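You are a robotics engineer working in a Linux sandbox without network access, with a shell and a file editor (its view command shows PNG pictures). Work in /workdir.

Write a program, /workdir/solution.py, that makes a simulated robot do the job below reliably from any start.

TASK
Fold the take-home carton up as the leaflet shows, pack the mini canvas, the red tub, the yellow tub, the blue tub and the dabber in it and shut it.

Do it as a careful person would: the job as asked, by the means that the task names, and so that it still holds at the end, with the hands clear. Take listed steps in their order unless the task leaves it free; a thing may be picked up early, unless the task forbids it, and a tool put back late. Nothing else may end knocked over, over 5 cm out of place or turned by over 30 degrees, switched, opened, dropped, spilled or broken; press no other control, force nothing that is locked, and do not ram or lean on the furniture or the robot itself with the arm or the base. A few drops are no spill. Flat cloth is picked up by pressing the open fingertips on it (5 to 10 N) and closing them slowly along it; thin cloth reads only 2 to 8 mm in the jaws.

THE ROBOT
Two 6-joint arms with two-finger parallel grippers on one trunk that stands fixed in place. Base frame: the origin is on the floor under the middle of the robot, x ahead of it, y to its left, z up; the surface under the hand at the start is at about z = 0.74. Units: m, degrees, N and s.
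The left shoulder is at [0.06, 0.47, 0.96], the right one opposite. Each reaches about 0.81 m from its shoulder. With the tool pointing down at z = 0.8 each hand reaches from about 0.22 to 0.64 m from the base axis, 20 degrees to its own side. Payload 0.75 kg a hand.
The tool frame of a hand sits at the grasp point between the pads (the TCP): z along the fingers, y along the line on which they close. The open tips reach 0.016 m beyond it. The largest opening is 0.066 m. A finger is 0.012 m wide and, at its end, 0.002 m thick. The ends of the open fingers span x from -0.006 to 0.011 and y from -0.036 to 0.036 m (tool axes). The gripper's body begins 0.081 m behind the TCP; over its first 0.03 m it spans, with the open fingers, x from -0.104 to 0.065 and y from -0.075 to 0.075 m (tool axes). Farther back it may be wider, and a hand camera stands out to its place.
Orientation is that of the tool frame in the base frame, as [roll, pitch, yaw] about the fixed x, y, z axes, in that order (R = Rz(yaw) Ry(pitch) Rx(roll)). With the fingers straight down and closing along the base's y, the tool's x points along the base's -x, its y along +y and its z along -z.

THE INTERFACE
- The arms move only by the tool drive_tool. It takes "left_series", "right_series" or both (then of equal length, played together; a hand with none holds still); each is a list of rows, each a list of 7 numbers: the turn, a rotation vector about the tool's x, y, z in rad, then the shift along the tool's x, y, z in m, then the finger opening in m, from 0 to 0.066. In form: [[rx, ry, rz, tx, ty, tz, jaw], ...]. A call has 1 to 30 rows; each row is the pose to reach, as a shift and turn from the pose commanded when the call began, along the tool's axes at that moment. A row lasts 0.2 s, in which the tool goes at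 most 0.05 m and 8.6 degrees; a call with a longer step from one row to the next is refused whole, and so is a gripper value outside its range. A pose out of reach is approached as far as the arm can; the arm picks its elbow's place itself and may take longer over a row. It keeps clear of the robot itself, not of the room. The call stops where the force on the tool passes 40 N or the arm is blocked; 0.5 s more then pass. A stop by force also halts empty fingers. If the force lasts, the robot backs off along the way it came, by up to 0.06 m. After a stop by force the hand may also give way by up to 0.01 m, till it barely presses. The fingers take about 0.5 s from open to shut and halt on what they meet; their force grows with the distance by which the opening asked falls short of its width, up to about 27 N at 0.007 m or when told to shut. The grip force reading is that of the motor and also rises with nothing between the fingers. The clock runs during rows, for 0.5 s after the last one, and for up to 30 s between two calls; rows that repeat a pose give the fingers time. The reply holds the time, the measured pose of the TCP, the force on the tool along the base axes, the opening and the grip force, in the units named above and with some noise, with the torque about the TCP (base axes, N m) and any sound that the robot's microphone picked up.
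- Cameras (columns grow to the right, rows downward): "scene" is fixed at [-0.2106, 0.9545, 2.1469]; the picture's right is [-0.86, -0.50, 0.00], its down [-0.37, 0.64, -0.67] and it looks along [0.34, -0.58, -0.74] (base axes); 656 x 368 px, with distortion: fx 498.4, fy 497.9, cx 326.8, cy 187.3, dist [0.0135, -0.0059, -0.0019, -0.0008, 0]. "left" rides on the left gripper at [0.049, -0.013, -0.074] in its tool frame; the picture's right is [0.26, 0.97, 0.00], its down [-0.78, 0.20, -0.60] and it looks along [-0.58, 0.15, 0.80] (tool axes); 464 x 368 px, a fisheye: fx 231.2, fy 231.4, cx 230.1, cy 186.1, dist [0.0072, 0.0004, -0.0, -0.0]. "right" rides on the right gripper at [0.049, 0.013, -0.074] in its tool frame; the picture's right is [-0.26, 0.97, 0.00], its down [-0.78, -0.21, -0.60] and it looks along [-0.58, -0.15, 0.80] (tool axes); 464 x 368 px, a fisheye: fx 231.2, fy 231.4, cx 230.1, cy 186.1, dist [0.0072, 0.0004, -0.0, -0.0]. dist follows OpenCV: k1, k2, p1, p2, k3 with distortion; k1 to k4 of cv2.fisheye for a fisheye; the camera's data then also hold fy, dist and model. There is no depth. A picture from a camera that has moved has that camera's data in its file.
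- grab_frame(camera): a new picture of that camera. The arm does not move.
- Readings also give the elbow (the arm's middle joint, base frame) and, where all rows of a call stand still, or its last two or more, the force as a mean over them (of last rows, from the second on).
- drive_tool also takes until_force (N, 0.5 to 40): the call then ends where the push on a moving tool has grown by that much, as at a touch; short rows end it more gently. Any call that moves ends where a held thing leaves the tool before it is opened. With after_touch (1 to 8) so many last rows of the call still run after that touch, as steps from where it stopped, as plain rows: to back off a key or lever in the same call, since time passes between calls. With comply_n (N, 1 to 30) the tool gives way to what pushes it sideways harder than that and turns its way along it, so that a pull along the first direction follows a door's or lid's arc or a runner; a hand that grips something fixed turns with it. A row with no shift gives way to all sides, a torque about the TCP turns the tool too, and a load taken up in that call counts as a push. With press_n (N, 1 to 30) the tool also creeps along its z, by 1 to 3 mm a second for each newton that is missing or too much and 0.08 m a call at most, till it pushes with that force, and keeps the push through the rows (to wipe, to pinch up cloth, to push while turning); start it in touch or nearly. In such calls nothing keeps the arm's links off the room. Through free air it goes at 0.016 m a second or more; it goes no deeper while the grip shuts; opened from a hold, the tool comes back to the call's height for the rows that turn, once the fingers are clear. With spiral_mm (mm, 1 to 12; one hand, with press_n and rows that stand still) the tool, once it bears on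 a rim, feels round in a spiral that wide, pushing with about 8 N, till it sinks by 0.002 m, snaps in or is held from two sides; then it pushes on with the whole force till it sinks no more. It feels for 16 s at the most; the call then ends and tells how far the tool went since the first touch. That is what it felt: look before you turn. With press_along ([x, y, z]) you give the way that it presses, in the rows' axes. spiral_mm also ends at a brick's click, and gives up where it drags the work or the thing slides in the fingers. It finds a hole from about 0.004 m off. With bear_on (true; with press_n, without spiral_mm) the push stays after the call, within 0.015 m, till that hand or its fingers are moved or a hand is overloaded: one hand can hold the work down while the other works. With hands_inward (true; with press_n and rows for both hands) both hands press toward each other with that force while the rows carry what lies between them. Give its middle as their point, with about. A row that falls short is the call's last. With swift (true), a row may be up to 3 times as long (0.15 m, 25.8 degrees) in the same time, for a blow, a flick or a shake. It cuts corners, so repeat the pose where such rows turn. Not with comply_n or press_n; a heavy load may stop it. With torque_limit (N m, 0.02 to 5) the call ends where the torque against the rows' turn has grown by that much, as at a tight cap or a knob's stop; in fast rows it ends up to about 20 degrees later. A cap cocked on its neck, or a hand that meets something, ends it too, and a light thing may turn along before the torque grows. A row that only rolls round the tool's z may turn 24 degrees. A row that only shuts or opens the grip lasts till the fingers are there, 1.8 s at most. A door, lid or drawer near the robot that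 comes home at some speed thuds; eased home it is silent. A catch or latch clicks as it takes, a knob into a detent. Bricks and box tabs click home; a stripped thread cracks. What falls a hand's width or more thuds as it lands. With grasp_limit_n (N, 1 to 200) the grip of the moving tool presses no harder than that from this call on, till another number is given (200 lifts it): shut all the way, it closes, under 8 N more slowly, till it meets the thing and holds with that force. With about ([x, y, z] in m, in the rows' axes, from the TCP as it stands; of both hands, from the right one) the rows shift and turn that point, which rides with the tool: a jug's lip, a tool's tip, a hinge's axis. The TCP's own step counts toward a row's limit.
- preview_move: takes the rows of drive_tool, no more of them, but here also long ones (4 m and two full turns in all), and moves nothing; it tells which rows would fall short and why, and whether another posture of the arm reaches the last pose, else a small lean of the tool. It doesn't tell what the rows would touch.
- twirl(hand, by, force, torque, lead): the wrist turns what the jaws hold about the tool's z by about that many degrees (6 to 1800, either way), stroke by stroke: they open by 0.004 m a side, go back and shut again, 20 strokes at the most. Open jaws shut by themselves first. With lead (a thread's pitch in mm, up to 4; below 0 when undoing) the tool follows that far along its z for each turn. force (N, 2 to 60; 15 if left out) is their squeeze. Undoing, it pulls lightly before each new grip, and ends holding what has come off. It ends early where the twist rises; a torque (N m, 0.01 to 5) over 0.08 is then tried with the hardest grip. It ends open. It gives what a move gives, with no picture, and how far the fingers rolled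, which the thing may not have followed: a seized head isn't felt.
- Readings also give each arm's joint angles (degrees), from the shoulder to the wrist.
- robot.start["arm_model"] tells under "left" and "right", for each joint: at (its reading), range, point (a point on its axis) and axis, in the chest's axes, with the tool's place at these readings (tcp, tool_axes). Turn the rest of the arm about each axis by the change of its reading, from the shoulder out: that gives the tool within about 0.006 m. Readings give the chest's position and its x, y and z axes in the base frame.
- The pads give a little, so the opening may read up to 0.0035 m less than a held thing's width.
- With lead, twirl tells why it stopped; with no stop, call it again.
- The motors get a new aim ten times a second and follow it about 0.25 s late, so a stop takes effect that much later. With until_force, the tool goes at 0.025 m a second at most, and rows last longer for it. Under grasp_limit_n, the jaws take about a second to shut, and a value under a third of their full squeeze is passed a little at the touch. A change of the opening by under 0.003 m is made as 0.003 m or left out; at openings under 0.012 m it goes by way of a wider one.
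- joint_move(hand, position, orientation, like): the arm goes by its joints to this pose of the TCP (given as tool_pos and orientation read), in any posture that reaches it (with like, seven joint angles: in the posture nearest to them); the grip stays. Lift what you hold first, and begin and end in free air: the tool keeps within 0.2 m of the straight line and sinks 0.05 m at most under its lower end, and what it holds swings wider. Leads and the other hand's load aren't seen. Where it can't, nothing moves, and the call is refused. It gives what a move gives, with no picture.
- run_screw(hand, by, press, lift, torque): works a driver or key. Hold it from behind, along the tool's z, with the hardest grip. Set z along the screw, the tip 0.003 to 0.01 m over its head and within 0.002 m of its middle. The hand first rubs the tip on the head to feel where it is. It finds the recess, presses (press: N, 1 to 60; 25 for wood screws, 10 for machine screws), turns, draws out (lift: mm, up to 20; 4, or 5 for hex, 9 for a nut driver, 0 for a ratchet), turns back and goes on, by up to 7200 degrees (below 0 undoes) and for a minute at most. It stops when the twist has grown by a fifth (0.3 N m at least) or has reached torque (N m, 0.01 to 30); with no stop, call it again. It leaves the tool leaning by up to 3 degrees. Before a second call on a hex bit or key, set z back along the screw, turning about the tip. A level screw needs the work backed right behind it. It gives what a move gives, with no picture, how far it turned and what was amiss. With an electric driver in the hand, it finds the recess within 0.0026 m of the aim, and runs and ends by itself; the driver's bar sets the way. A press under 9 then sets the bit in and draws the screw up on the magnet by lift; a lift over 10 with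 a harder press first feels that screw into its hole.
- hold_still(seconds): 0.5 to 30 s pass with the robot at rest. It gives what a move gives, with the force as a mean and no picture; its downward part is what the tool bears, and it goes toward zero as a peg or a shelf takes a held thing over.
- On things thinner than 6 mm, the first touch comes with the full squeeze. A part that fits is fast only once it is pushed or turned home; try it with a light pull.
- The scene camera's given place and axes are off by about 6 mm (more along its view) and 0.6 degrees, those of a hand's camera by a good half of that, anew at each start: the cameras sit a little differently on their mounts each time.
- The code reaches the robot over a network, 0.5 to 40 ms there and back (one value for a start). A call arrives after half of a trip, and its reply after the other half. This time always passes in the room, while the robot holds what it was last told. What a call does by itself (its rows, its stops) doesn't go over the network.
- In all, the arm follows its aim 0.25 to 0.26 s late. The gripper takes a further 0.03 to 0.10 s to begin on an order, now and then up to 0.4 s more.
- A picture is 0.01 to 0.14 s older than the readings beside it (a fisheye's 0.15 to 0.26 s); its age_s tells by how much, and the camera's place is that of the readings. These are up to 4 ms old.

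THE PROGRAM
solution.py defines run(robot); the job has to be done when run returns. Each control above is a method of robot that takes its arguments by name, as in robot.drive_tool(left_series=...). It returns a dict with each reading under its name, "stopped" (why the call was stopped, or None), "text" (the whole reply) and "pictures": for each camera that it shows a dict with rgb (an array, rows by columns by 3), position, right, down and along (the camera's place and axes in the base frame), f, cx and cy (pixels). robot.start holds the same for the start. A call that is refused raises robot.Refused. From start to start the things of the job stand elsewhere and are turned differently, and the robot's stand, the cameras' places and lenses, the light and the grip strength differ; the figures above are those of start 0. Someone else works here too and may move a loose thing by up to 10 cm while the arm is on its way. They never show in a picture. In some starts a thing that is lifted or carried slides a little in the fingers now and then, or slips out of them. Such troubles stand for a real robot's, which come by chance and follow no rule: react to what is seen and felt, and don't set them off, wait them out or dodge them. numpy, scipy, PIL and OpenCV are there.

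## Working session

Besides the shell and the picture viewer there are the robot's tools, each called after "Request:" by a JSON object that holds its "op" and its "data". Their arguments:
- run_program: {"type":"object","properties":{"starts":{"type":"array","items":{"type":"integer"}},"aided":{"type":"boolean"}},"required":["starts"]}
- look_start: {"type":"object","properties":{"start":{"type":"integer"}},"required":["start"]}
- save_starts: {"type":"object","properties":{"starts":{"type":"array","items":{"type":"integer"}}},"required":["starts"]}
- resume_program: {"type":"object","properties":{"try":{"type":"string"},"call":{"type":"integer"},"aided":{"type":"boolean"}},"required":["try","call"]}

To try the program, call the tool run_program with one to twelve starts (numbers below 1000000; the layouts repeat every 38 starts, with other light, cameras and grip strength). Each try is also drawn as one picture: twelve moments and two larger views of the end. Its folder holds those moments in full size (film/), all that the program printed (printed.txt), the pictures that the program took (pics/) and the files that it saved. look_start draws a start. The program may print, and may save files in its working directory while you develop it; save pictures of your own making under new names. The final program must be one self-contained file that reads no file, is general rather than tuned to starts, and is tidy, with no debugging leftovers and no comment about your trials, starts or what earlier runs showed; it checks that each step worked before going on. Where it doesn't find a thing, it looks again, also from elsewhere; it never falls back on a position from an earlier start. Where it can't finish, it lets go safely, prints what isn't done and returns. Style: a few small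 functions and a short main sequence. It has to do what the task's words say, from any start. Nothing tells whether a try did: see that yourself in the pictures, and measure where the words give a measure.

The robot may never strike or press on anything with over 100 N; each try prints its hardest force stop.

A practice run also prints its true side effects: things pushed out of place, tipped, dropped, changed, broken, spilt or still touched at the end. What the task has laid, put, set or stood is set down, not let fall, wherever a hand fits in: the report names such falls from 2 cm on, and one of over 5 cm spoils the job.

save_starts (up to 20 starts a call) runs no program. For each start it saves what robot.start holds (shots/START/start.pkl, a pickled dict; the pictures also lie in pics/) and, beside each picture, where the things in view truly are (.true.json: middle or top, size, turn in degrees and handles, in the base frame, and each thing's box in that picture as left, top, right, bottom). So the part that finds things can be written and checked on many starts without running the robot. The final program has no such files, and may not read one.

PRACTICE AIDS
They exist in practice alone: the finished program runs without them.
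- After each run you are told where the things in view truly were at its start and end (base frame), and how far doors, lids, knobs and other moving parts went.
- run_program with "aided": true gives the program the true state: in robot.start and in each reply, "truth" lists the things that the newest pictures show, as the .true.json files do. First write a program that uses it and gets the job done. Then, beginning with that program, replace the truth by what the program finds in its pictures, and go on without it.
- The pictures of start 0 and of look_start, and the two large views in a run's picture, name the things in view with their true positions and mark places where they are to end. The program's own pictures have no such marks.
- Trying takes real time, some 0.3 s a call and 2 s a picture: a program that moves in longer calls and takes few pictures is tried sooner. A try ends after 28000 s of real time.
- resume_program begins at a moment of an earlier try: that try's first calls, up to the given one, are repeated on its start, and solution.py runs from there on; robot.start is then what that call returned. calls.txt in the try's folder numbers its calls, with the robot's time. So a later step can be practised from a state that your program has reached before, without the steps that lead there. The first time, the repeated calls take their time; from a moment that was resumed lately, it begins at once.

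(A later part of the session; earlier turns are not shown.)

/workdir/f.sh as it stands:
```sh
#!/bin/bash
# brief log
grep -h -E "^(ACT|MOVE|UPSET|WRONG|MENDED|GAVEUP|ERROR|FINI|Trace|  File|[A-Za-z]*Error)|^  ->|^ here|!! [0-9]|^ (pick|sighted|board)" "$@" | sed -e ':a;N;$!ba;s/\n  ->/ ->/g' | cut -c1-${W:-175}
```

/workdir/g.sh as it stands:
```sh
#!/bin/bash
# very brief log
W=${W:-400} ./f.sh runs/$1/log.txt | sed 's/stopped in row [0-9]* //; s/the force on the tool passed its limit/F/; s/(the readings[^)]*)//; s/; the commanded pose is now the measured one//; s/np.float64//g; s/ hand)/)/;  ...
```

```bash
cd /workdir && cat src/07_rig.py src/08_plan.py
```

```text
# ---------------------------------------------------------------- Moving the soft arms
# A row is a true pose of the tool, a finger opening and the force with which the hand is to push there.

STIFFNESS = np.radians([58, 175, 150, 60, 37, 10])
FRICTION = np.array([0.2, 0.85, 0.5, 0.6, 0.35, 0.75])
SAG = np.array([0, -0.25, 0.1, 0, 0, 0])
STAND = np.array([0.177, 0.836])  # x and z of the front top edge of the robot's own stand
PARK = {hand: pose(downward(Y), [0.33, 0, 0.93] + 0.33 * OUTWARD[hand]) for hand in HANDS}


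class Arm:
    """One arm's readings and commands."""

    def __init__(self, hand, reply):
        self.hand, self.jaw, self.load = hand, OPEN, None
        self.take(reply)
        self.restart()

    def take(self, reply):
        turn, place, joints, force, self.gap, self.grip = (
            reply[f'{self.hand}_{key}'] for key in ('orientation', 'tool_pos', 'joint angles', 'wrist_force', 'finger_gap', 'grasp_force'))
        self.read = pose(Rotation.from_euler('xyz', turn, degrees=True).as_matrix(), place)
        self.q, self.force = np.delete(joints, 2) * SENSE[self.hand], np.array(force)

    def restart(self):
        self.command, self.goal, self.aimed, self.push = self.read, self.read, self.q, STILL
        self.slack, self.trim = np.zeros(6), np.zeros(6)

    def opening(self):
        return self.jaw if self.load else OPEN

    def catch_up(self, share=1., most=2):
        """Adds to the next commands what the arm has fallen short by."""
        J = jacobian(self.hand, self.q)[:, :6] * np.repeat([0.1, 1], 3)[:, None]
        miss = np.r_[0.1 * turn_between(self.read, self.goal), (self.goal - self.read)[:3, 3]]
        short = np.degrees(np.linalg.solve(J.T @ J + 1e-4 * np.eye(6), J.T @ miss))
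        self.trim, self.aimed = self.trim + np.clip(share * short, -most, most), self.aimed - short

    def order(self, T, push):
        """The pose to command so that the arm comes to T, in spite of its friction, while it pushes with this force."""
        q = np.clip(self.aimed + (solve(self.hand, T) - self.aimed + 180) % 360 - 180, *JOINT_RANGE)
        self.slack = np.clip(self.slack + (q - self.aimed) / 0.3, -1, 1)
        self.aimed, self.goal, self.push = q, T, push
        give = self.slack * FRICTION + SAG + self.trim + push @ jacobian(self.hand, q)[3:, :6] / STIFFNESS
        return chain(self.hand, np.clip(q + give, *JOINT_RANGE))[0]


def way_points(starts, goals):
    """Even steps from one set of poses to another, turning as the joints would."""
    ends = {hand: (starts[hand], T, solve(hand, starts[hand]), solve(hand, T)) for hand, T in goals.items()}
    size = max(max(abs(q1 - q0).max() / 18, norm((B - A)[:3, 3]) / 0.07, norm(turn_between(A, B)) / 0.3) for A, B, q0, q1 in ends.values())
    return [{hand: pose(chain(hand, q0 + (q1 - q0) * t)[0][:3, :3], (A + (B - A) * t)[:3, 3]) for hand, (A, B, q0, q1) in ends.items()}
            for t in np.linspace(0, 1, int(size + 1.95))[1:]]


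def self_room(centres, radii, beside):
    """The least distance in mm from some spheres to the robot's stand and to the spheres of the other arm."""
    gaps = [(norm(centres[:, None] - others) - sizes).min(1) - 0.015 for others, sizes in beside]
    return 1000 * (np.min([norm(np.clip(centres[:, [0, 2]] - STAND, 0, None)), *gaps], 0) - radii).min()


class Rig:
    """The robot, and what is known of the things in front of it."""

    def __init__(self, robot):
        self.robot, self.belief = robot, Belief()
        self.arm = {hand: Arm(hand, robot.start) for hand in HANDS}
        self.camera = {hand: Camera(robot.start['pictures'][hand], arm.read, arm.gap) for hand, arm in self.arm.items()}
        self.near_edge, self.far_edge, self.boards, self.things = 0., 0.615, [], {}
        self.clicks, self.locked, self.outcomes = 0, {}, []
        self.doing, self.tried, self.bars = None, collections.Counter(), {}

    def tool(self, hand): return self.belief.true_tool(hand, self.arm[hand].read, self.arm[hand].q)
    def wanted(self, hand): return self.belief.true_tool(hand, self.arm[hand].goal, self.arm[hand].aimed)
    def as_read(self, hand, T): return self.belief.true_tool(hand, T, solve(hand, T), -1)
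    def angle(self, *names): return sum(self.belief.angles()[name] for name in names)
    def wait(self, seconds): self.take(self.robot.hold_still(seconds=seconds))

    def take(self, reply):
        """Notes a reply; an arm's errors drift as it moves and as its load changes."""
        self.clicks += sum(line.count('click') for line in reply['text'].split('\n') if 'heard' in line)
        for hand, arm in self.arm.items():
            q, force = arm.q, arm.force
            arm.take(reply)
            moved = abs(arm.q - q)
            unrest = min(moved.max() / 3, 1) + norm(arm.force - force) / 15 * (moved.max() > 0.15)
            drift = np.radians(0.006 * moved + unrest * np.array([0.05, 0.05, 0.07, 0.2, 0.2, 0.2]))
            self.belief.loosen(Belief.ARM[hand], [*drift, *[min(moved.max(), 30) * 2e-5] * 3])

    def views(self, hands):
        time.sleep(0.25)
        return [View(self.robot.grab_frame(camera=hand)['pictures'][hand]['rgb'], self.camera[hand], self.arm[hand]) for hand in hands]

    def adopt(self, views, beliefs):
        """Takes over the one of these beliefs that fits the views best, if it fits at all."""
        best = max((belief.seeing(views) for belief in beliefs), key=lambda belief: belief.score)
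        self.told(views, beliefs, best) #dev
        if best.share > 0.5:
            self.belief = best
        for view in views:
            view.eye = self.belief.eye(view)
        return self.belief is best

    def check(self, *hands, guesses=({},), shift=0.002):
        """Looks at the carton, which may have been pushed by about shift, and will only go on if it is recognised."""
        views = self.views(hands)
        for doubt in (shift, 0.01 + shift):
            self.adopt(views, [self.belief.jostled(doubt).guessing(guess) for guess in guesses])
            if self.belief.views is views and self.belief.share > 0.65:
                break
        if self.belief.views is not views:
            raise Upset('the carton does not look as expected')

    def room(self, hand, T, panels=(), beside=()):
        """The least distance in mm from an arm to the table, the leaflet, these panels, the robot's stand and the other arm."""
        centres, radii = balls(hand, T)
        x, y, z = centres.T
        gaps = [z - TABLE_Z, np.maximum(self.far_edge + 0.36 * (z - TABLE_Z) - x, abs(y) - 0.22)]
        for frame, bounds in zip(panels, HULLS):
            p = apply(inv(frame), centres)
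            gaps.append(np.hypot(np.clip(beyond(bounds, p), 0, None), p[:, 2]))
        return min(1000 * (np.min(gaps, 0) - radii).min(), self_room(centres, radii, beside))

    def off_boards(self, points):
        """The least distance in mm from these points to the boards and what lies on them."""
        gaps = [np.maximum(beyond(BOARD_HULL, apply(inv(board), points)), points[:, 2] - TABLE_Z - 0.026).min() for board in self.boards]
        return 1000 * min(gaps, default=1)

    def send(self, rows, **options):
        """Plays rows of commanded pose and opening, split so that no step and no call is too long."""
        even, limit = {hand: [] for hand in rows}, 3 if options.get('swift') else 1
        for step in zip(*(zip([(self.arm[hand].command,)] + series, series) for hand, series in rows.items())):
            count = int(max(max(norm((b[0] - a[0])[:3, 3]) / 0.049, norm(turn_between(a[0], b[0])) / 0.148) for a, b in step) / limit) + 1
            for hand, (a, b) in zip(rows, step):
                even[hand] += [(between(a[0], b[0], (i + 1) / count), b[1]) for i in range(count)]
        while even[hand]:
            done = self.play({hand: series[:30] for hand, series in even.items()}, options)
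            rest = {hand: series[done:] for hand, series in even.items()}
            if done < min(30, len(even[hand])):
                return self.send(rest, **options)
            even = rest

    def play(self, rows, options):
        """Makes one call and returns how many rows it took. Card that slips from the fingers ends a call, but is no upset."""
        call = {}
        for hand, series in rows.items():
            arm = self.arm[hand]
            local = [(inv(arm.command) @ T, float(np.clip(jaw, 0, OPEN))) for T, jaw in series]
            call[hand + '_series'] = [[*Rotation.from_matrix(T[:3, :3]).as_rotvec().tolist(), *T[:3, 3].tolist(), jaw] for T, jaw in local]
        try:
            reply = self.robot.drive_tool(**call, **options)
        except self.robot.Refused as refusal:
            raise Upset(refusal) from None
        self.take(reply)
        slipped = re.search(r'row (\d+).*left the tool', reply['stopped'] or '')
        for hand, series in rows.items():
            arm = self.arm[hand]
            arm.command, arm.jaw = arm.read if slipped else series[-1][0], series[-1][1]
        if slipped and not any(arm.load for arm in self.arm.values()):
            return int(slipped[1]) - 1
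        if reply['stopped'] or 'out of reach' in reply['text']:
            for hand in rows:
                self.arm[hand].restart()
            raise Upset(reply['stopped'] or 'a pose was out of reach')
        return len(series)

    def drive(self, plans, step=0.03, turn=7., jaws_first=False, **options):
        """Takes each hand through its rows, all together and in even steps. In a row without a pose the hand stays."""
        rows, knots = {hand: [] for hand in plans}, []
        jaws_first = jaws_first and any(abs(plan[0][1] - self.arm[hand].jaw) > 0.008 for hand, plan in plans.items())
        for hand, plan in plans.items():
            arm = self.arm[hand]
            rows[hand] += [(arm.command, plan[0][1])] * bool(jaws_first)
            line = [(arm.goal, plan[0][1] if jaws_first else arm.jaw, arm.push)]
            line += [(arm.goal if T is None else self.as_read(hand, T), jaw, push) for T, jaw, push in plan]
            knots.append(zip(line, line[1:]))
        for ends in zip(*knots):
            count = int(max(max(norm((b[0] - a[0])[:3, 3]) / step, np.degrees(norm(turn_between(a[0], b[0]))) / turn) for a, b in ends)) + 1
            for (hand, (a, b)), t in itertools.product(zip(plans, ends), np.arange(1, count + 1) / count):
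                rows[hand].append((self.arm[hand].order(between(a[0], b[0], t), a[2] + (b[2] - a[2]) * t), a[1] + (b[1] - a[1]) * t))
        self.send(rows, **options)

    def enter(self, rows, within=0.002):
        """Brings hands exactly to these rows, which lie in free air."""
        grip = {} if any(self.arm[hand].load for hand in rows) else dict(grasp_limit_n=200)
        self.drive({hand: [row] for hand, row in rows.items()}, jaws_first=True, **grip)
        off = [hand for hand, row in rows.items() if norm(apply(row[0], TIP) - apply(self.tool(hand), TIP)) > within
               or norm(turn_between(self.tool(hand), row[0])) > 15 * within]
        for hand in off:
            self.arm[hand].catch_up()
        if off:
            self.drive({hand: [rows[hand]] for hand in off})

    def above(self, T, height):
        """A pose raised by at least height in mm, and so far that open fingers clear the card."""
        card = self.belief.points()
        lacking = [card[norm(card[:, :2] - tip[:2]) < 0.04, 2].max(initial=0) + 0.015 - tip[2] for tip in fingertips(T, OPEN)]
        return raised(T, max(height, 1000 * max(lacking)))

    def travel(self, goals):
        """Up, across and down through free air, as high and as wide of the other hand as it takes. A hand without a goal parks."""
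        goals, starts = {**PARK, **goals}, {hand: self.wanted(hand) for hand in HANDS}
        card, panels = self.belief.points(), self.belief.frames()

        def aloft(hand, T, higher, wider):
            line = np.linspace(apply(starts[hand], TIP), apply(goals[hand], TIP), 12)
            ceiling = card[norm(card[:, None, :2] - line[:, :2]).min(1) < 0.07, 2].max(initial=0.795) + 0.035 + higher
            return shifted(T, Z * max(0, ceiling - apply(T, TIP)[2]) + wider * OUTWARD[hand])

        routes = []
        for detour in ((0, 0), (0, 0.04), (0.04, 0), (0.04, 0.04), (0.04, 0.09), (0.09, 0.09)):
            up, over = ({hand: aloft(hand, T, *detour) for hand, T in poses.items()} for poses in (starts, goals))
            across = way_points(up, over)
            play = min((self.room(hand, at[hand], panels, [balls(other(hand), at[other(hand)])]) for at in across[:-1] for hand in HANDS), default=99)
            routes.append((play, way_points(starts, up) + across + way_points(over, goals) if len(across) > 1 else way_points(starts, goals)))
            if play > 8:
                break
        route = max(routes, key=lambda option: option[0])[1] or [goals]
        for arm in self.arm.values():
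            arm.trim = np.zeros(6)
        self.drive({hand: [(at[hand], arm.opening(), STILL) for at in route] for hand, arm in self.arm.items()}, 0.1, 22, swift=True)

    def withdraw(self, hands=HANDS):
        """Lifts hands straight off the work and opens them."""
        plans = {}
        for hand in hands:
            arm, T = self.arm[hand], self.wanted(hand)
            clear = self.above(T, 0)
            top = raised(clear, max(0, 1000 * (TABLE_Z + 0.1 - apply(clear, TIP)[2])))
            if (top - T)[2, 3] > 0.004 or arm.jaw < arm.opening():
                arm.trim = np.zeros(6)
                plans[hand] = [(between(T, clear, 0.15), arm.jaw, STILL), (clear, arm.jaw, STILL), (top, arm.opening(), STILL)]
        if plans:
            self.drive(plans, 0.045)

    def retreat(self):
        """Lets go of the card and lifts one hand after the other after an upset, and brings the commands back in step with the arms."""
        for _ in range(3):
            try:
                for hand in sorted(HANDS, key=lambda hand: -apply(self.tool(hand), TIP)[2]):
                    arm, T = self.arm[hand], self.tool(hand)
                    jaw = arm.jaw if arm.load or arm.gap < 0.0015 else max(arm.jaw, arm.gap + 0.016)
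                    arm.trim = np.zeros(6)
                    self.drive({hand: [(raised(T, mm), jaw, STILL) for mm in (0, 0, 15, max(15, 1000 * (0.87 - T[2, 3])))]})
                for hand, arm in self.arm.items():
                    q = np.clip(solve(hand, arm.read), *JOINT_RANGE)
                    T = chain(hand, q)[0]
                    turn, like = Rotation.from_matrix(T[:3, :3]).as_euler('xyz', degrees=True), np.insert(q * SENSE[hand], 2, 0)
                    self.take(self.robot.joint_move(hand=hand, position=T[:3, 3].tolist(), orientation=turn.tolist(), like=like.tolist()))
                    arm.restart()
                    arm.command = T
                return
            except (Upset, self.robot.Refused):
                continue


# ---------------------------------------------------------------- Choosing how the hands stand

LEANS = (-30, -18, -8, 8, 18, 30)
EARS = ('fearR', 'fearL', 'bearR', 'bearL')


class Stance:
    """A hand astride a crease. Places are in mm: x outward from the crease, y along it, z up from the parent panel.
    The hand leans along the crease and tilts across it; side says which finger is the outer one."""

    def __init__(self, rig, hand, name, along, lean, tilt, side):
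        self.rig, self.hand, self.name, self.along, self.lean, self.tilt, self.side = rig, hand, name, along, lean, tilt, side
        self.key, self.frame, self.score = (rig.doing, hand, name, lean, side), None, -np.inf

    def locate(self, panels):
        parent, point, axis, _ = PANELS[self.name]
        out = np.cross(Z, axis)
        self.frame = panels[NAMES.index(parent)] @ pose(np.column_stack([out, -axis, Z]), point + abs(axis) * self.along / 1000 + Z * CARD / 2)

    def look(self, **doubts):
        self.rig.check(self.hand, **doubts)
        self.locate(self.rig.belief.frames())

    def enter(self, row):
        self.rig.enter({self.hand: row})

    def axes(self, tilt=0.):
        return rot(Y, -self.tilt - tilt) @ rot(X, self.lean) @ downward(self.side * X)

    def row(self, finger, x, z, gap, tilt=0., push=STILL, y=0., jaw=None):
        """Puts the inner (-1) or outer (1) fingertip, or their middle (0), at a place; tilt leans the wrist inward."""
        R = self.axes(tilt)
        corner = TIP + [-0.0049 * np.clip(R[2, 0] * 12, -1, 1), finger * self.side * gap / 2000, 0]
        return self.frame @ pose(R, np.array([x, y, z]) / 1000 - R @ corner), max(0, gap if jaw is None else jaw) / 1000, self.frame[:3, :3] @ push

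    def bulge(self, finger, toward, depth):
        """How far the finger's last stretch stands out from its tip in a direction."""
        R = self.axes()
        foot = 3.7 - 4.9 * np.clip(R[2, 0] * 12, -1, 1)
        corners = [(x - foot, finger * self.side * y, -d) for d in (0, depth) for x in (-1.2 - .346 * d, 8.6 + .209 * d) for y in (.092 * d, 2.2 + .406 * d)]
        return (corners @ R.T @ toward).max()


def some(rows):
    return [rows[k] for k in sorted({round(k) for k in np.linspace(0, len(rows) - 1, 6)})]


def strained(hand, row):
    """The pose that has to be commanded for a row's push."""
    q = solve(hand, row[0])
    return chain(hand, q + row[2] @ jacobian(hand, q)[3:, :6] / STIFFNESS)[0]


def ease(hand, rows):
    """A score for how far these rows keep the arm from its limits; it is good above 4 and doubtful below 0."""
    play = comfort(hand, [row[0] for row in rows])
    return min(15, play, 4 * play - 9)


def finger_room(rig, T, gap, card):
    """The least distance in mm from the fingers to the boards, the robot's stand and some points of the card."""
    tips, shanks = fingertips(T, gap), fingertips(shifted(T, -0.07 * T[:3, 2]), gap + 0.04)
    stand = self_room(np.vstack([tips, shanks]), np.array([0.006, 0.006, 0.03, 0.03]), ())
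    return min(rig.off_boards(tips) - 6, stand, 1000 * norm(card[:, None] - apply(T, [-0.025 * Z, -0.045 * Z])).min(initial=1) - 15)


def choose(rig, hand, name, path, alongs, tilts=(0,), leans=LEANS, cost=0.12, beside=(), later=None, clear_of=()):
    """The stance in which a path leaves the arm the most play, beside the other hand's rows and with the fingers clear of some panels.
    Early places and tilts, small leans and untried stances are preferred."""
    panels, hurdles = rig.belief.frames(), rig.belief.guessing(later or {}).frames()
    card = rig.belief.points()[np.isin(EDGE_PANEL, [NAMES.index(panel) for panel in clear_of])]
    commanded = [balls(other(hand), strained(other(hand), row)) for row in beside]
    beside, best, bar = [balls(other(hand), row[0]) for row in beside], None, -np.inf
    for along, tilt, lean, side in itertools.product(alongs, tilts, sorted(leans, key=abs), (1, -1)):
        stance = Stance(rig, hand, name, along, lean, tilt, side)
        price, stale = cost * abs(lean) + min(2, 20 * cost) * tilts.index(tilt) + abs(along - alongs[0]) / 20, 2 * min(2, rig.tried[stance.key])
        if 15 - price - stale < bar:
            continue
        stance.locate(panels)
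        rows = path(stance)
        price += abs(solve(hand, rows[0][0]) - rig.arm[hand].q).max() / 100
        stance.score = ease(hand, rows) - price
        for row in some(rows):
            if stance.score - stale > bar:
                room = min(rig.room(hand, row[0], hurdles, beside), finger_room(rig, *row[:2], card), self_room(*balls(hand, strained(hand, row)), commanded) + 8)
                stance.score = min(stance.score, room / 2 - price)
        if stance.score - stale > bar:
            best, bar = stance, stance.score - stale
    return best


def approach(rig, places):
    """Brings the open hands over the first rows of their stances, by so many mm, and checks the carton from there."""
    rig.tried.update(stance.key for stance in places)
    print(' stances', *[f'{s.name} {s.hand[0]} along {s.along:.0f} lean {s.lean} tilt {s.tilt} side {s.side} score {s.score:.1f};' for s in places]) #dev
    rig.travel({stance.hand: rig.above(row[0], height) for stance, (row, height) in places.items()})
    rig.check(*(stance.hand for stance in places))
    for stance in places:
        stance.locate(rig.belief.frames())


def bear(rig, hand, reading):
    """Presses down where a hand stands till the arm's force reading is about that."""
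    arm = rig.arm[hand]
    for _ in range(4):
        force = max(2, norm(arm.push))
        more = np.clip(0.6 * (reading - norm(arm.force)), -3, min(7, 22 - force))
        if abs(more) < 1.5:
            break
        rig.drive({hand: [(None, arm.jaw, -(force + more) * Z)]})


def brace(row, force):
    """The holding hand's push against the working hand's row."""
    return -force * Z - 0.55 * row[2] * [1, 1, 0]


class Team:
    """One hand works at a crease while the shut fingertips of the other hold the carton down on the table.
    hold gives a crease, places along it and a distance inside it for that hand."""

    def __init__(self, rig, hand, name, path, alongs, hold, hold_tilts=(0, 15, -15, 30, -30, 42, -42), later=None, **ranges):
        self.rig, self.hand, self.arm, self.force = rig, hand, rig.arm[hand], 0.
        self.inside = hold[2] if callable(hold[2]) else lambda stance: hold[2]

        def worker(beside): return choose(rig, hand, name, path, alongs, beside=beside, later=later, **ranges)

        def holder(rows, beside):
            push = brace(max(rows, key=lambda row: norm(row[2][:2])), 10)
            def spot(stance): return [(*stance.row(1, -self.inside(stance), 0, 0)[:2], push)]
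            stance = choose(rig, other(hand), hold[0], spot, hold[1], hold_tilts, (-42, -30, -15, 0, 15, 30, 42), 0.03, beside, later, EARS)
            return stance, spot(stance)

        def worse(pair): return min(stance.score for stance in pair)

        alone, pairs = path(worker(())), []
        for beside in (some(alone), ()):
            if not pairs or worse(pairs[0]) < 4:
                first = worker(holder(alone, beside)[1])
                second, spot = holder(path(first), some(path(first)))
                pairs.append((first if first.score > 5 else worker(spot), second))
        self.worker, self.holder = max(pairs, key=worse)
        self.score = min(self.worker.score, self.holder.score, 500 * (apply(self.held()[0], TIP)[0] - rig.near_edge - 0.006))

    def held(self, height=0., force=0.):
        return self.holder.row(1, -self.inside(self.holder), height, 0, push=-force * Z)

    def begin(self, row, height=40, reading=25):
        """Brings the working hand over its first row, presses the carton down and looks where that has left it."""
        rig, hand = self.rig, self.holder.hand
        approach(rig, {self.worker: (row, height), self.holder: (self.held(), 65)})
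        rig.drive({hand: [self.held(35), self.held(8), self.held(0, 4)]}, jaws_first=True, grasp_limit_n=200)
        if (rig.tool(hand) - self.held()[0])[2, 3] > 0.009:
            raise Upset('the holding hand has landed on an edge')
        bear(rig, hand, reading)
        self.force = norm(rig.arm[hand].push)
        self.worker.look(shift=0.006)

    def work(self, rows, every=99, tag='', **options):
        """Drives the working hand under load, so many rows at a time, and braces the carton against it."""
        for k in range(0, len(rows), every):
            if k and norm(self.arm.force) < 22:
                self.arm.catch_up(0.7, 3)
            part = rows[k:k + every]
            braced = [(None, 0, brace(row, self.force)) for row in part]
            self.rig.drive({self.hand: part, self.holder.hand: braced}, **options)
            if tag: self.rig.state(tag, self.hand, self.holder.hand) #dev
        self.arm.trim = np.zeros(6)
```

```bash
cd /workdir && for s in 0 1; do echo "=== $s"; ./g.sh 041_start$s; done
```

```text
=== 0
 here -62.1
MOVE slide [0.39 -0.11] 5 -> 18 t=18 [ .392 -.116] 8
sideR sf 4.2
UPSET 33 (left): F at 40 N -> 40 t=41 [.396 -0.12 ] 7
sideR sf 4.3 -> 59 t=63 [.389 -.135] 6
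sideR sf 8.2 -> 79 t=84 [.392 -.148] 4
sideR sf 5.0 -> 99 t=107 [.381 -.157] 0
sideR sf 2.8 -> 120 t=130 [.378 -.163] 0
sideR sf 4.8 -> 139 t=150 [.367 -.171] -3
sideR sf 3.3 -> 158 t=169 [.361 -0.18 ] -5
sideR sf 4.2 -> 177 t=190 [.357 -.183] -5
sideR sf 4.9 -> 196 t=208 [.345 -.195] -9 inner=5(nan)
sideR sf 4.1 -> 216 t=228 [.336 -0.2 ] -12 sideR=11(11)
 here -0.6
MOVE slide [0.37 -0.13] 15
 !! 225 left hand out of reach: row 1 (row 1: the arm would meet the robot's body; short by 0.01 m and 1.0 degrees)
UPSET 225 a pose was out of reach -> 234 t=260 [.374 -.133] 16
sideR scoop 5.3 -> 252 t=282 [.365 -.144] 15
sideR scoop 3.9 -> 270 t=306 [.365 -.155] 14 sideR=47(45)
sideR lay 11.2 -> 286 t=331 [.365 -.162] 12 sideR=78(79) bearR=-6(-1)
 here -2.3
MOVE carry [0.39 -0.11] 15 -> 296 t=348 [ .391 -.112] 14
sideL sf 4.2 -> 315 t=369 [.393 -.118] 14 sideL=14(14) bearR=-1(-1)
sideL scoop 4.3 -> 334 t=390 [.397 -.121] 15 sideL=45(46)
sideL lay 11.8 -> 351 t=412 [.386 -.134] 10 sideL=83(82) fearL=-10(-8) bearL=-13(-8)
fearR fe 7.0 -> 367 t=431 [.389 -0.14 ] 11 inner=6(-0) sideR=72(71)
fearR fe 7.6 -> 382 t=451 [.384 -.141] 5 sideR=58(55)
sideR lay 10.4
WRONG 398 {'sideR': -33} -> 398 t=474 [.384 -.149] 2 sideL=73(82) bearL=-7(-8) sideR=96(96) fearR=-13(-4) bearR=-13(-4)
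 here -0.9
MOVE carry [.365 -0.07 ] 6
UPSET 400 UNEXP
 !! 411 heard: thud, thud
GAVEUP the carton can't be made out
=== 1
 here -69.5
MOVE slide [0.39 -0.11] 5 -> 18 t=17 [ .391 -.109] 5
sideR sf 4.6 -> 39 t=39 [.389 -.117] 4
sideR sf 8.1 -> 58 t=60 [.389 -.124] 2
sideR sf 7.0
UPSET 74 (left): F at 40 N -> 81 t=86 [.392 -.129] 1
sideR sf 8.5 -> 102 t=110 [.382 -.141] -3
sideR sf 9.0
UPSET 119 (left): F at 40 N -> 126 t=134 [.382 -.149] -4
sideR scoop 2.2 -> 144 t=159 [.376 -.154] -6
sideR sf 3.9 -> 164 t=182 [.359 -.161] -9
sideR sf 6.8 -> 185 t=203 [.352 -.166] -12
sideR sf 6.0 -> 206 t=227 [.345 -.173] -14
sideR sf 6.7 -> 227 t=250 [.337 -.179] -17 sideR=6(7)
 here -1.4
MOVE slide [0.35 -0.09] 15
 !! 235 left hand out of reach: row 2 (row 2: the arm would meet the robot's body; short by .009 m and 0.0 degrees)
UPSET 235 a pose was out of reach
GAVEUP the carton can't be made out
```

```bash
cd /workdir && for s in 2 3 5 7 8; do echo "=== $s"; C=110 ./g.sh 041_start$s; done
```

```text
=== 2
 here -1.6
MOVE slide [0.39 -0.11] 5 -> 18 t=17 [ .389 -.111] 5
sideR sf 5.5 -> 39 t=37 [.386 -.118] 4
sideR sf 8.3 -> 60 t=58 [.381 -.123] 2 sideR=9(9)
sideR scoop 1.8 -> 80 t=82 [.383 -.127] 2 sideR=52(51)
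sideR lay 12.0 -> 98 t=104 [.386 -.132] 2 sideR=79(80) bearR=-13(-0)
 here 1.2
MOVE carry [0.39 -0.09] 5 -> 108 t=120 [ .386 -.086] 5 bearR=-13(-0)
sideL sf 4.6 -> 129 t=142 [.387 -.086] 6 sideL=21(22) bearR=-12(-0)
sideL scoop 5.2 -> 149 t=165 [.389 -.088] 5 sideL=50(51) bearR=-11(-0)
sideL lay 7.8 -> 166 t=188 [.385 -0.09 ] 4 sideL=83(82) fearL=-10(-7) bearL=-13(-7) bearR=-11(-0)
fearR fe 9.1 -> 184 t=208 [.389 -.095] 5 fearL=-2(nan) fearR=75(76) bearR=-1(-0)
fearL fe 7.2 -> 200 t=232 [.388 -.097] 5 inner=4(0) fearL=77(77) bearL=-8(-7)
bearR fe 4.6
MENDED sideL 79 30 78.7 -> 217 t=255 [.386 -.095] 4 sideL=30(nan) bearR=94(95)
sideL scoop 2.7
WRONG 220 {'sideL': -50} -> 238 t=279 [.387 -.098] 4 lid=-4(nan) sideL=83(82)
 here -1.2
MOVE carry [.405 -0.09 ] -4 -> 248 t=320 [ .405 -0.09 ] -3
bearL fe 7.3 -> 267 t=343 [.406 -0.09 ] -4 sideL=79(79) bearL=96(96)
front sf 12.8 -> 287 t=365 [.407 -.092] -4 front=10(11)
front scoop 13.1 -> 306 t=387 [.407 -.091] -4 front=48(47)
front crease_lip 3.9 -> 320 t=410 [.408 -.093] -4 front=15(16) top=64(57) inner=-7(1)
front roll_front 10.3
 !! 331 (right): the arm was blocked (hand on something outside); 
UPSET 331 (right): the arm was blocked (hand on something outside) -> 338 t=430 [.426 -.086] -2 top=40(26) inn
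front crease_lip 13.2 -> 352 t=454 [.424 -.083] -3 top=67(61) inner=-6(1)
front roll_front 9.5
UPSET 377 (right): F at 44 N 
WRONG 384 {'top': -22} -> 384 t=493 [.437 -.088] -2 front=55(52) top=61(61) inner=20(1)
front roll_front 6.5
UPSET 399 (right): F at 42 N 
WRONG 406 {'top': -22} -> 406 t=523 [.438 -.094] -2 inner=20(1) sideL=83(82) fearR=80(80)
front roll_front 6.7
UPSET 420 (right): F at 40 N 
WRONG 427 {'top': -22} -> 427 t=552 [.443 -.089] -2 inner=20(1) fearL=76(82) wingL=4(0)
front roll_front 5.8
UPSET 441 (right): F at 40 N 
WRONG 448 {'top': -22} -> 448 t=582 [.447 -.079] -1 inner=20(1)
front roll_front 9.6
UPSET 462 (right): F at 40 N 
WRONG 469 {'top': -21} -> 469 t=608 [.456 -.085] -1 inner=20(1)
front roll_front 5.2
UPSET 483 (right): F at 40 N 
WRONG 490 {'top': -22} -> 490 t=635 [.456 -.071] 0 inner=20(2) sideL=79(77)
front roll_front 9.4
UPSET 504 (right): F at 40 N 
WRONG 511 {'top': -20} -> 511 t=662 [.465 -.079] 0 inner=20(1)
front roll_front 6.8
UPSET 526 (right): F at 40 N -> 533 t=692 [.471 -.088] 0 top=55(61) inner=8(1)
front roll_front 4.3
UPSET 550 (right): F at 40 N -> 557 t=722 [0.48 -.088] 1 top=54(61) fearL=75(82) bearL=97(83)
front roll_front 4.7
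WRONG 564 {'bearL': 20}
 !! 580 (right): the held thing left the tool; 
 !! 583 heard: click, click -> 598 t=772 [.484 -.092] 0 front=81(89) top=91(90) inner=92(89) sideL=90(89) fear
 here -48.0
MOVE carry [.365 -0.17 ] -10 -> 608 t=799 [ .363 -.171] -11 front=90(89) fearR=90(90)
wingL sf 5.4 -> 628 t=819 [.363 -0.17 ] -10 wingL=16(14)
wingL scoop 5.9 -> 647 t=840 [.364 -.169] -10 wingL=51(51)
wingL lay 7.6 -> 665 t=865 [.362 -.168] -11 wingL=99(100)
 here -21.5
MOVE carry [.385 -0.15 ] 0 -> 675 t=879 [ .388 -.152] 0
wingR sf 5.8
WRONG 682 {'wingL': -40}
WRONG 695 {'wingL': 39} -> 695 t=900 [.367 -.157] 0
wingR sf 6.5
WRONG 703 {'wingL': -36}
WRONG 716 {'wingL': 38} -> 716 t=922 [.346 -.162] -1
 here 0.7
MOVE carry [.385 -0.17 ] 0 -> 726 t=944 [ .388 -0.17 ] 0
wingR sf 2.7
WRONG 734 {'wingL': -59}
WRONG 745 {'wingL': 57} -> 745 t=964 [.366 -.174] 0
wingR sf 1.5
 !! 751 right hand out of reach: row 1 (row 1: the arm would meet the robot's body; short by .019 m and 2.0 de
UPSET 751 a pose was out of reach -> 758 t=982 [0.35 -.183] 2
 here -4.3
MOVE carry [.385 -0.17 ] 0 -> 768 t=998 [ .383 -.168] 0
wingR sf 2.8
WRONG 774 {'wingL': -62}
WRONG 787 {'wingL': 55} -> 787 t=1020 [.366 -.167] 3 lid=1(0) bearR=98(94) wingR=4(2)
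wingR scoop 3.7 -> 805 t=1043 [.374 -.153] 9
wingR scoop 4.0 -> 823 t=1066 [.373 -.149] 8
wingR scoop 5.1 -> 842 t=1090 [.382 -.139] 11 wingL=93(93) wingR=59(58)
=== 3
 here -37.6
MOVE slide [.428 -0.13 ] -5 -> 18 t=18 [ .431 -.128] -7
sideR sf 4.6 -> 39 t=39 [.431 -.132] -8 sideR=5(5)
sideR sf 5.5 -> 60 t=61 [.432 -.134] -8 sideR=21(22)
sideR scoop 6.3 -> 80 t=84 [.435 -.137] -8 sideR=10(11)
sideR scoop 4.5 -> 101 t=110 [.439 -0.14 ] -7 sideR=51(50)
sideR lay 9.9 -> 121 t=135 [.442 -.141] -8 sideR=78(79) bearR=-13(-0)
 here -27.6
MOVE carry [.428 -0.11 ] 5 -> 131 t=156 [ .425 -0.11 ] 5 sideR=73(77) bearR=-11(-0)
sideL sf 2.0 -> 152 t=179 [.429 -0.11 ] 6 sideL=21(22) bearR=-5(-0)
sideL scoop 2.3 -> 172 t=200 [0.43 -.113] 6 sideL=50(50)
sideL lay 8.2 -> 191 t=226 [.434 -.117] 6 sideL=81(82) fearL=-8(-7) bearL=-13(-7)
fearR fe 5.0 -> 209 t=248 [.435 -.115] 5 inner=4(0) bearL=-13(-7) sideR=80(78) fearR=75(76)
 here -1.5
MOVE carry [.448 -0.09 ] 6 -> 219 t=262 [ .449 -.089] 7
fearL fe 4.9 -> 237 t=285 [.454 -.094] 7 fearL=77(77) bearL=-7(-7) bearR=-0(nan)
 here -4.7
MOVE carry [.428 -0.11 ] 16 -> 247 t=314 [ .427 -.108] 16 sideL=75(77)
bearR fe 4.6 -> 265 t=337 [.423 -.108] 16 bearR=96(96)
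 here -0.2
MOVE carry [.448 -0.09 ] 6 -> 275 t=356 [ .447 -0.09 ] 6
bearL fe 2.8 -> 293 t=378 [.449 -.093] 6 bearL=96(96)
front sf 7.1 -> 314 t=401 [.448 -.093] 7 sideL=80(nan)
front sf 6.2 -> 334 t=425 [0.45 -.092] 6 front=11(12)
front scoop 7.7 -> 355 t=449 [.449 -.093] 6 front=48(47) sideR=76(75)
front crease_lip 3.8 -> 367 t=473 [.445 -.091] 6 front=15(15) top=55(57)
front roll_front 10.2
 !! 378 (right): the arm was blocked (hand on something outside); 
UPSET 378 (right): the arm was blocked (hand on something outside) -> 385 t=494 [.454 -.091] 8 top=34(25) inne
front crease_lip 13.0 -> 399 t=516 [0.45 -0.09] 8 top=66(61) inner=-6(1)
front roll_front 9.2
UPSET 409 (right): the arm was blocked (hand on something outside) -> 416 t=538 [0.46 -.092] 9 top=42(26) inne
front crease_lip 13.2 -> 430 t=563 [.458 -.093] 9 top=54(57) inner=2(1)
front roll_front 10.0
 !! 439 (right): the arm was blocked; 
UPSET 439 (right): the arm was blocked -> 446 t=582 [.471 -.094] 11 top=35(26) inner=-9(0)
front roll_front 8.0
WRONG 482 {'top': -23, 'inner': 20} -> 486 t=633 [.476 -.099] 12 top=50(52) inner=-1(-0) sideL=75(73)
front roll_front 7.0
UPSET 502 UNEXP -> 509 t=662 [.483 -.104] 12 front=49(48)
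front roll_front 5.6
UPSET 525 (right): F at 40 N -> 532 t=693 [.499 -.116] 13 front=54(52) top=45(63) inner=6(1) sideL=79(82)
front roll_front 2.2
UPSET 539 UNEXP -> 546 t=712 [.496 -.117] 13 top=45(63)
front roll_front 4.2
UPSET 562 (right): F at 42 N 
WRONG 569 {'top': -23} -> 569 t=742 [0.5 -.119] 13 top=63(63) inner=20(1) fearL=82(82) fearR=79(nan)
front roll_front 2.2
WRONG 598 {'top': -29, 'inner': 42} -> 602 t=782 [.506 -.121] 12 top=89(87) inner=4(1) sideL=81(67) fearL=81(9
front roll_front 2.7
UPSET 615 (right): F at 40 N -> 622 t=804 [.512 -.124] 14 top=88(80) fearL=81(99)
 here 1.1
MOVE carry [.448 -0.1 ] 0 -> 632 t=824 [ .448 -.102] 0 top=87(80) fearL=81(99) fearR=81(98)
front roll_front 4.1
UPSET 636 the holding hand has landed on an edge -> 643 t=836 [.448 -.107] -1 top=86(80) fearL=81(99) sideR=80
front roll_front 2.8
UPSET 655 (right): F at 45 N 
WRONG 662 {'top': -26, 'inner': 34} -> 662 t=860 [.449 -.113] -1 front=60(59) top=78(78) sideL=74(72) fearL=81
front roll_front 3.6
UPSET 678 (right): F at 42 N 
WRONG 685 {'top': -26, 'inner': 43} -> 685 t=891 [.447 -.119] 1 top=87(87) flap=5(0) sideL=82(82) fearL=82(99)
front roll_front 5.3
UPSET 697 (right): F at 45 N 
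WRONG 704 {'top': -28, 'inner': 38} -> 704 t=914 [.452 -.118] 1 top=80(80) fearL=82(99)
GAVEUP the front wall failed time after time
=== 5
 here -40.0
MOVE slide [.416 -0.09 ] -15 -> 18 t=20 [ .456 -.094] -5
 here -26.1
MOVE slide [.416 -0.09 ] -15 -> 30 t=34 [ .417 -.092] -15
sideR sf 7.7 -> 51 t=55 [.418 -.099] -16
sideR sf 8.2 -> 72 t=77 [0.42 -.103] -16 sideR=7(7)
sideR scoop 6.5 -> 93 t=101 [.422 -.104] -16 sideR=51(50)
sideR lay 11.4
MENDED bearR -11 3 -0.3 -> 112 t=128 [.423 -.105] -16 sideR=80(79) fearR=-15(-0)
 here -0.8
sideL sf -0.8
MENDED fearR -15 0 -0.3 -> 133 t=153 [0.42 -.104] -16 sideL=24(22) fearR=0(-0)
 here 0.1
sideL scoop 0.1 -> 155 t=180 [0.42 -.104] -15 sideL=50(50)
sideL lay 5.9 -> 172 t=203 [.423 -.106] -15 sideL=79(79) bearL=-10(-10)
 here -28.8
MOVE carry [.356 -0.11 ] 36 -> 182 t=225 [ .356 -.109] 35
fearR fe 3.6 -> 200 t=249 [.357 -.115] 36 fearR=76(77)
 here -26.2
MOVE carry [.416 -0.09 ] 36 -> 210 t=273 [ .415 -.089] 37
fearL fe 4.3 -> 228 t=295 [.418 -.091] 37 fearL=76(76)
bearR fe 8.3
MENDED bearL -10 6 -10.0 -> 247 t=321 [.425 -.089] 38 bearL=6(nan) sideR=75(75) bearR=98(97)
 here -3.7
bearL fe -3.7
 !! 255 left hand out of reach: row 2 (row 2: the arm would meet the robot's body; short by .006 m and 0.0 deg
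UPSET 255 a pose was out of reach -> 262 t=364 [.426 -.087] 38 sideL=73(75) bearL=0(-7)
 here -6.3
bearL fe -6.3
UPSET 268 a pose was out of reach -> 275 t=404 [.427 -.089] 37
 here -6.0
bearL fe -6.0
UPSET 282 a pose was out of reach -> 289 t=450 [.427 -0.09 ] 37 bearL=-4(-7)
 here -6.3
bearL fe -6.3
UPSET 295 a pose was out of reach -> 302 t=496 [.427 -.097] 37
 here -11.2
bearL fe -11.2
UPSET 308 a pose was out of reach -> 315 t=539 [.424 -.098] 36 bearL=-8(-7)
 here -8.0
bearL fe -8.0
UPSET 316 a pose was out of reach -> 323 t=581 [.424 -.097] 36
 here -8.0
bearL fe -8.0
UPSET 324 a pose was out of reach -> 331 t=622 [.423 -.096] 36
 here -8.0
bearL fe -8.0
UPSET 332 a pose was out of reach -> 339 t=663 [.423 -.096] 36
 here -8.0
bearL fe -8.0
UPSET 340 a pose was out of reach -> 347 t=704 [.425 -.101] 35
 here -11.8
bearL fe -11.8
UPSET 348 a pose was out of reach -> 355 t=738 [.425 -0.1 ] 35
 here -13.9
bearL fe -13.9
UPSET 356 a pose was out of reach -> 363 t=780 [.425 -0.1 ] 36
 here -11.0
bearL fe -11.0
UPSET 369 a pose was out of reach -> 376 t=826 [.422 -.099] 35
 here -8.1
bearL fe -8.1
UPSET 377 a pose was out of reach -> 384 t=867 [.423 -.099] 36
 here -8.0
bearL fe -8.0
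UPSET 385 a pose was out of reach -> 392 t=909 [.422 -.099] 35
 here -8.4
bearL fe -8.4
UPSET 393 a pose was out of reach -> 400 t=950 [.422 -.099] 35
 here -8.1
bearL fe -8.1
UPSET 401 a pose was out of reach -> 410 t=993 [.423 -.099] 35
 here -8.1
bearL fe -8.1
UPSET 411 a pose was out of reach -> 418 t=1035 [.424 -.104] 35
 here -12.0
bearL fe -12.0
UPSET 419 a pose was out of reach -> 426 t=1067 [.424 -.103] 35
 here -11.7
bearL fe -11.7
UPSET 427 a pose was out of reach -> 434 t=1105 [.424 -.102] 35
=== 7
 here -133.5
MOVE slide [0.41 -0.03] -15 -> 18 t=24 [ .415 -.027] -15
 here -0.6
MOVE slide [0.35 -0.03] -5 -> 29 t=41 [ .351 -0.03 ] -4
sideR sf 5.7 -> 50 t=62 [.352 -.037] -5
sideR sf 6.8 -> 70 t=83 [.354 -.043] -5
 here 0.1
MOVE slide [0.35 -0.01] -5 -> 81 t=118 [ .343 -.004] -4
sideR scoop 2.8 -> 101 t=143 [.342 -.006] -6 sideR=50(47)
sideR lay 8.5 -> 118 t=167 [.345 -.009] -6 sideR=79(78) fearR=-11(-1) bearR=-9(-1)
 here -15.4
MOVE carry [0.41 -0.05] -5 -> 128 t=184 [ 0.41 -.051] -4 fearR=-11(-1) bearR=-1(-1)
sideL sf 5.6
MENDED fearR -7 -1 -0.8 -> 148 t=204 [0.41 -.056] -3 fearR=-1(-1)
sideL sf 6.8 -> 169 t=227 [.411 -.058] -3
sideL sf 1.9 -> 191 t=252 [.411 -.058] -4
sideL scoop 5.9 -> 210 t=275 [.414 -.061] -3 sideL=51(52)
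sideL lay 8.9 -> 228 t=299 [.414 -.066] -3 sideL=80(80)
fearR fe 7.2 -> 245 t=323 [.414 -.067] -4 fearR=75(74)
fearL fe 5.9 -> 263 t=346 [.417 -.067] -4 sideL=75(76) fearL=75(75)
 here -5.0
MOVE carry [.385 -0.03 ] 6 -> 272 t=361 [ .387 -.028] 6
bearR fe 9.6 -> 290 t=386 [.384 -.029] 6 bearR=96(96)
 here -3.8
MOVE carry [.405 -0.03 ] -4 -> 300 t=417 [ .406 -.031] -4
bearL fe 6.2 -> 319 t=441 [.408 -.029] -4 bearL=95(97)
front sf 9.3 -> 340 t=466 [.405 -.029] -5 sideL=80(79) sideR=74(nan)
front sf 7.2 -> 361 t=490 [.403 -.031] -6 front=14(14)
front scoop 6.7 -> 381 t=514 [.403 -.031] -6 front=48(48)
front crease_lip 2.7 -> 394 t=540 [.404 -0.03 ] -6 front=14(14) top=56(54) inner=5(8)
front roll_front 9.1
UPSET 421 (right): F at 44 N -> 428 t=581 [.417 -.029] -4 front=50(52) inner=28(20)
front roll_front 10.3
UPSET 443 (right): F at 48 N 
WRONG 450 {'front': 21, 'top': 37, 'inner': 77} -> 450 t=609 [.422 -.037] -4 front=58(58) inner=18(18) fearL=8
front roll_front 5.3
UPSET 464 (right): F at 41 N -> 471 t=638 [.429 -.043] -3 top=51(55) inner=29(18) sideR=77(nan) fearR=86(85)
front roll_front 6.5
UPSET 485 (right): F at 42 N -> 492 t=666 [.437 -.045] -2 top=48(55) inner=30(18) wingL=5(0)
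front roll_front 5.2
UPSET 506 (right): F at 42 N -> 513 t=694 [.445 -0.05 ] -1 top=48(55) inner=29(19)
front roll_front 8.9
UPSET 527 (right): F at 44 N -> 534 t=723 [.451 -.055] 0 top=48(55) inner=29(18)
front roll_front 10.2
UPSET 548 (right): F at 42 N 
WRONG 555 {'front': 24, 'top': 40, 'inner': 78} -> 555 t=750 [.454 -.062] -1 top=55(55) inner=18(18) sideL=75(
front roll_front 5.2
WRONG 584 {'top': -51, 'inner': 28, 'fearL': -71, 'fearR': -70}
WRONG 588 {'inner': 38, 'fearL': 58, 'fearR': 56} -> 588 t=792 [.471 -.073] 1 front=79(60) top=77(76) sideL=72
front roll_front 8.9
UPSET 593 UNEXP
WRONG 600 {'front': 24} -> 600 t=809 [.464 -.073] 1 front=60(60) sideL=72(66)
front roll_front 9.0
UPSET 611 (right): F at 41 N 
WRONG 618 {'inner': 24} -> 618 t=830 [.473 -.074] 2 top=57(76) sideL=73(81) sideR=68(nan)
front roll_front 7.1
UPSET 630 (right): F at 40 N 
WRONG 637 {'inner': 22} -> 637 t=857 [0.48 -.077] 3 top=59(71) sideL=73(81)
front roll_front 4.9
UPSET 652 (right): F at 43 N 
WRONG 659 {'inner': 21} -> 659 t=883 [.485 -0.08 ] 4 top=57(70) sideR=78(nan)
front roll_front 5.4
UPSET 671 (right): F at 41 N -> 678 t=911 [.492 -.085] 5 top=66(69) inner=23(17) sideL=78(76) bearL=99(96) fea
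front roll_front 5.6
UPSET 690 (right): F at 40 N -> 697 t=935 [.503 -.091] 6
front roll_front 3.3
UPSET 709 (right): F at 40 N 
WRONG 716 {'inner': 23} -> 716 t=959 [.513 -.094] 7 top=53(69) inner=17(17)
front roll_front 4.8
UPSET 731 (right): F at 42 N 
WRONG 738 {'inner': 23} -> 738 t=987 [.522 -.103] 8 top=55(71)
GAVEUP the front wall failed time after time
=== 8
sideR sf 5.9 -> 27 t=25 [.374 -.062] -6
sideR sf 8.0 -> 47 t=49 [.371 -.066] -9 sideR=4(4)
sideR scoop 3.6 -> 67 t=73 [0.37 -.072] -10 sideR=50(49)
sideR lay 8.2 -> 84 t=98 [.373 -.074] -10 sideR=82(80) fearR=-13(-0) bearR=-7(-0)
 here -1.8
MOVE carry [0.39 -0.11] 5 -> 94 t=114 [ 0.39 -.107] 5 fearR=-13(-0)
sideL sf 3.8
MENDED fearR -12 0 -0.1 -> 113 t=134 [.389 -0.11 ] 5 sideL=24(22) fearR=-0(-0) bearR=-1(-0)
sideL scoop 4.0 -> 134 t=158 [.389 -.112] 6 sideL=15(13)
sideL scoop 3.8 -> 154 t=185 [0.39 -0.11] 5 sideL=51(52)
sideL lay 7.9
MENDED fearL -15 -6 -5.4 -> 172 t=206 [.387 -.117] 4 sideL=82(82) fearL=-6(-5) bearL=-13(-6)
fearR fe 5.7 -> 189 t=229 [0.39 -.121] 4 bearL=-13(-6) sideR=77(77) fearR=75(75)
fearL fe 6.5 -> 206 t=252 [.387 -.121] 4 sideL=76(77) fearL=76(76) bearL=-5(-6)
 here 0.6
MOVE carry [.385 -0.07 ] 6 -> 215 t=269 [ .387 -.068] 5
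bearR fe 7.1
MENDED sideL 78 35 76.6 -> 233 t=291 [.382 -.069] 5 sideL=35(nan) bearR=95(96)
sideL scoop 2.4
WRONG 236 {'sideL': -43} -> 254 t=318 [.385 -.075] 5 lid=-5(nan) sideL=83(82)
 here -1.5
MOVE carry [.385 -0.09 ] -4 -> 264 t=347 [ .385 -0.09 ] -3
 here 0.9
bearL fe 0.9
MENDED fearL 75 60 60.0 -> 283 t=396 [.388 -.092] -4 fearL=60(60) bearL=97(97)
front sf 12.3 -> 304 t=421 [.391 -.095] -3 front=11(11) sideL=78(76) fearL=65(65)
front scoop 13.3
MENDED sideL 78 121 75.0 -> 324 t=443 [.389 -.095] -3 front=48(47) sideL=121(75)
front crease_lip 3.8
WRONG 326 {'sideL': 46} -> 337 t=468 [.388 -.093] -3 front=15(16) top=66(59) inner=-7(1) lid=0(nan) sideL=75(7
front roll_front 10.3
UPSET 363 (right): F at 40 N 
WRONG 370 {'top': -21} -> 370 t=511 [.418 -.072] 2 front=50(47) inner=21(1) sideL=80(82) fearL=72(80)
front roll_front 10.2
UPSET 382 (right): F at 40 N 
WRONG 389 {'top': -22} -> 389 t=534 [.417 -.077] 1 inner=21(1) fearL=72(80)
front roll_front 7.1
 !! 412 heard: click, click
WRONG 414 {'inner': -25} -> 424 t=581 [.419 -.082] 0 front=82(89) top=83(93) inner=100(86) sideL=90(90) fearL=
 here -15.1
MOVE carry [.385 -0.19 ] 0 -> 434 t=606 [ .389 -.188] 1 front=91(89) top=92(93) inner=92(86) fearL=90(90)
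wingL sf 3.9 -> 453 t=626 [.395 -.184] -1
 here 0.2
MOVE carry [.385 -0.19 ] 0 -> 463 t=643 [ .387 -.193] -1
wingL sf 4.8 -> 482 t=662 [.386 -.185] -3 wingL=4(4)
wingL scoop 4.1 -> 501 t=684 [.396 -.188] -4 wingL=11(10)
wingL scoop 3.2
UPSET 510 (left): F at 40 N -> 517 t=704 [.401 -0.18 ] -4
wingL scoop 4.0
UPSET 525 (left): F at 43 N -> 532 t=724 [.404 -.173] -4
 here -0.0
MOVE carry [.365 -0.17 ] -10 -> 542 t=746 [ .369 -0.17 ] -11
 here 1.3
wingL scoop 1.3
UPSET 550 (left): F at 41 N -> 557 t=772 [.375 -.162] -11
 here 1.0
MOVE carry [.365 -0.17 ] -10 -> 567 t=793 [ 0.37 -.171] -10
wingL sf 2.9
UPSET 581 (left): F at 40 N -> 588 t=815 [.373 -.163] -10
 here 0.7
MOVE carry [.365 -0.17 ] -10 -> 598 t=835 [ .363 -0.17 ] -10
wingL scoop 5.0 -> 618 t=857 [.372 -.169] -11
wingL scoop 4.0
UPSET 626 (left): F at 40 N -> 633 t=873 [.378 -.165] -11
 here 0.9
MOVE carry [.385 -0.19 ] 0 -> 643 t=899 [ .385 -.192] -1
wingL scoop 3.9 -> 662 t=922 [.394 -.193] -1 wingL=16(15)
wingL scoop 3.7 -> 681 t=944 [.406 -.194] -2
wingL scoop 1.5
UPSET 689 (left): F at 41 N -> 696 t=961 [0.41 -.188] -2 wingL=21(19)
 here -0.1
wingL scoop -0.1
UPSET 704 (left): F at 40 N -> 711 t=986 [.415 -0.18 ] -2
 here -1.9
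MOVE carry [.365 -0.15 ] -10 -> 721 t=1006 [ .372 -0.15 ] -11
 here 1.0
MOVE carry [.385 -0.19 ] 0 -> 731 t=1024 [ .383 -.189] 0
wingL scoop 3.9 -> 750 t=1046 [.395 -.184] -3 wingL=43(43)
wingL lay 10.3 -> 767 t=1070 [0.4 -0.18] -3 wingL=93(100)
 here -7.2
MOVE carry [.385 -0.15 ] 0 -> 777 t=1084 [ .381 -.153] 0
```

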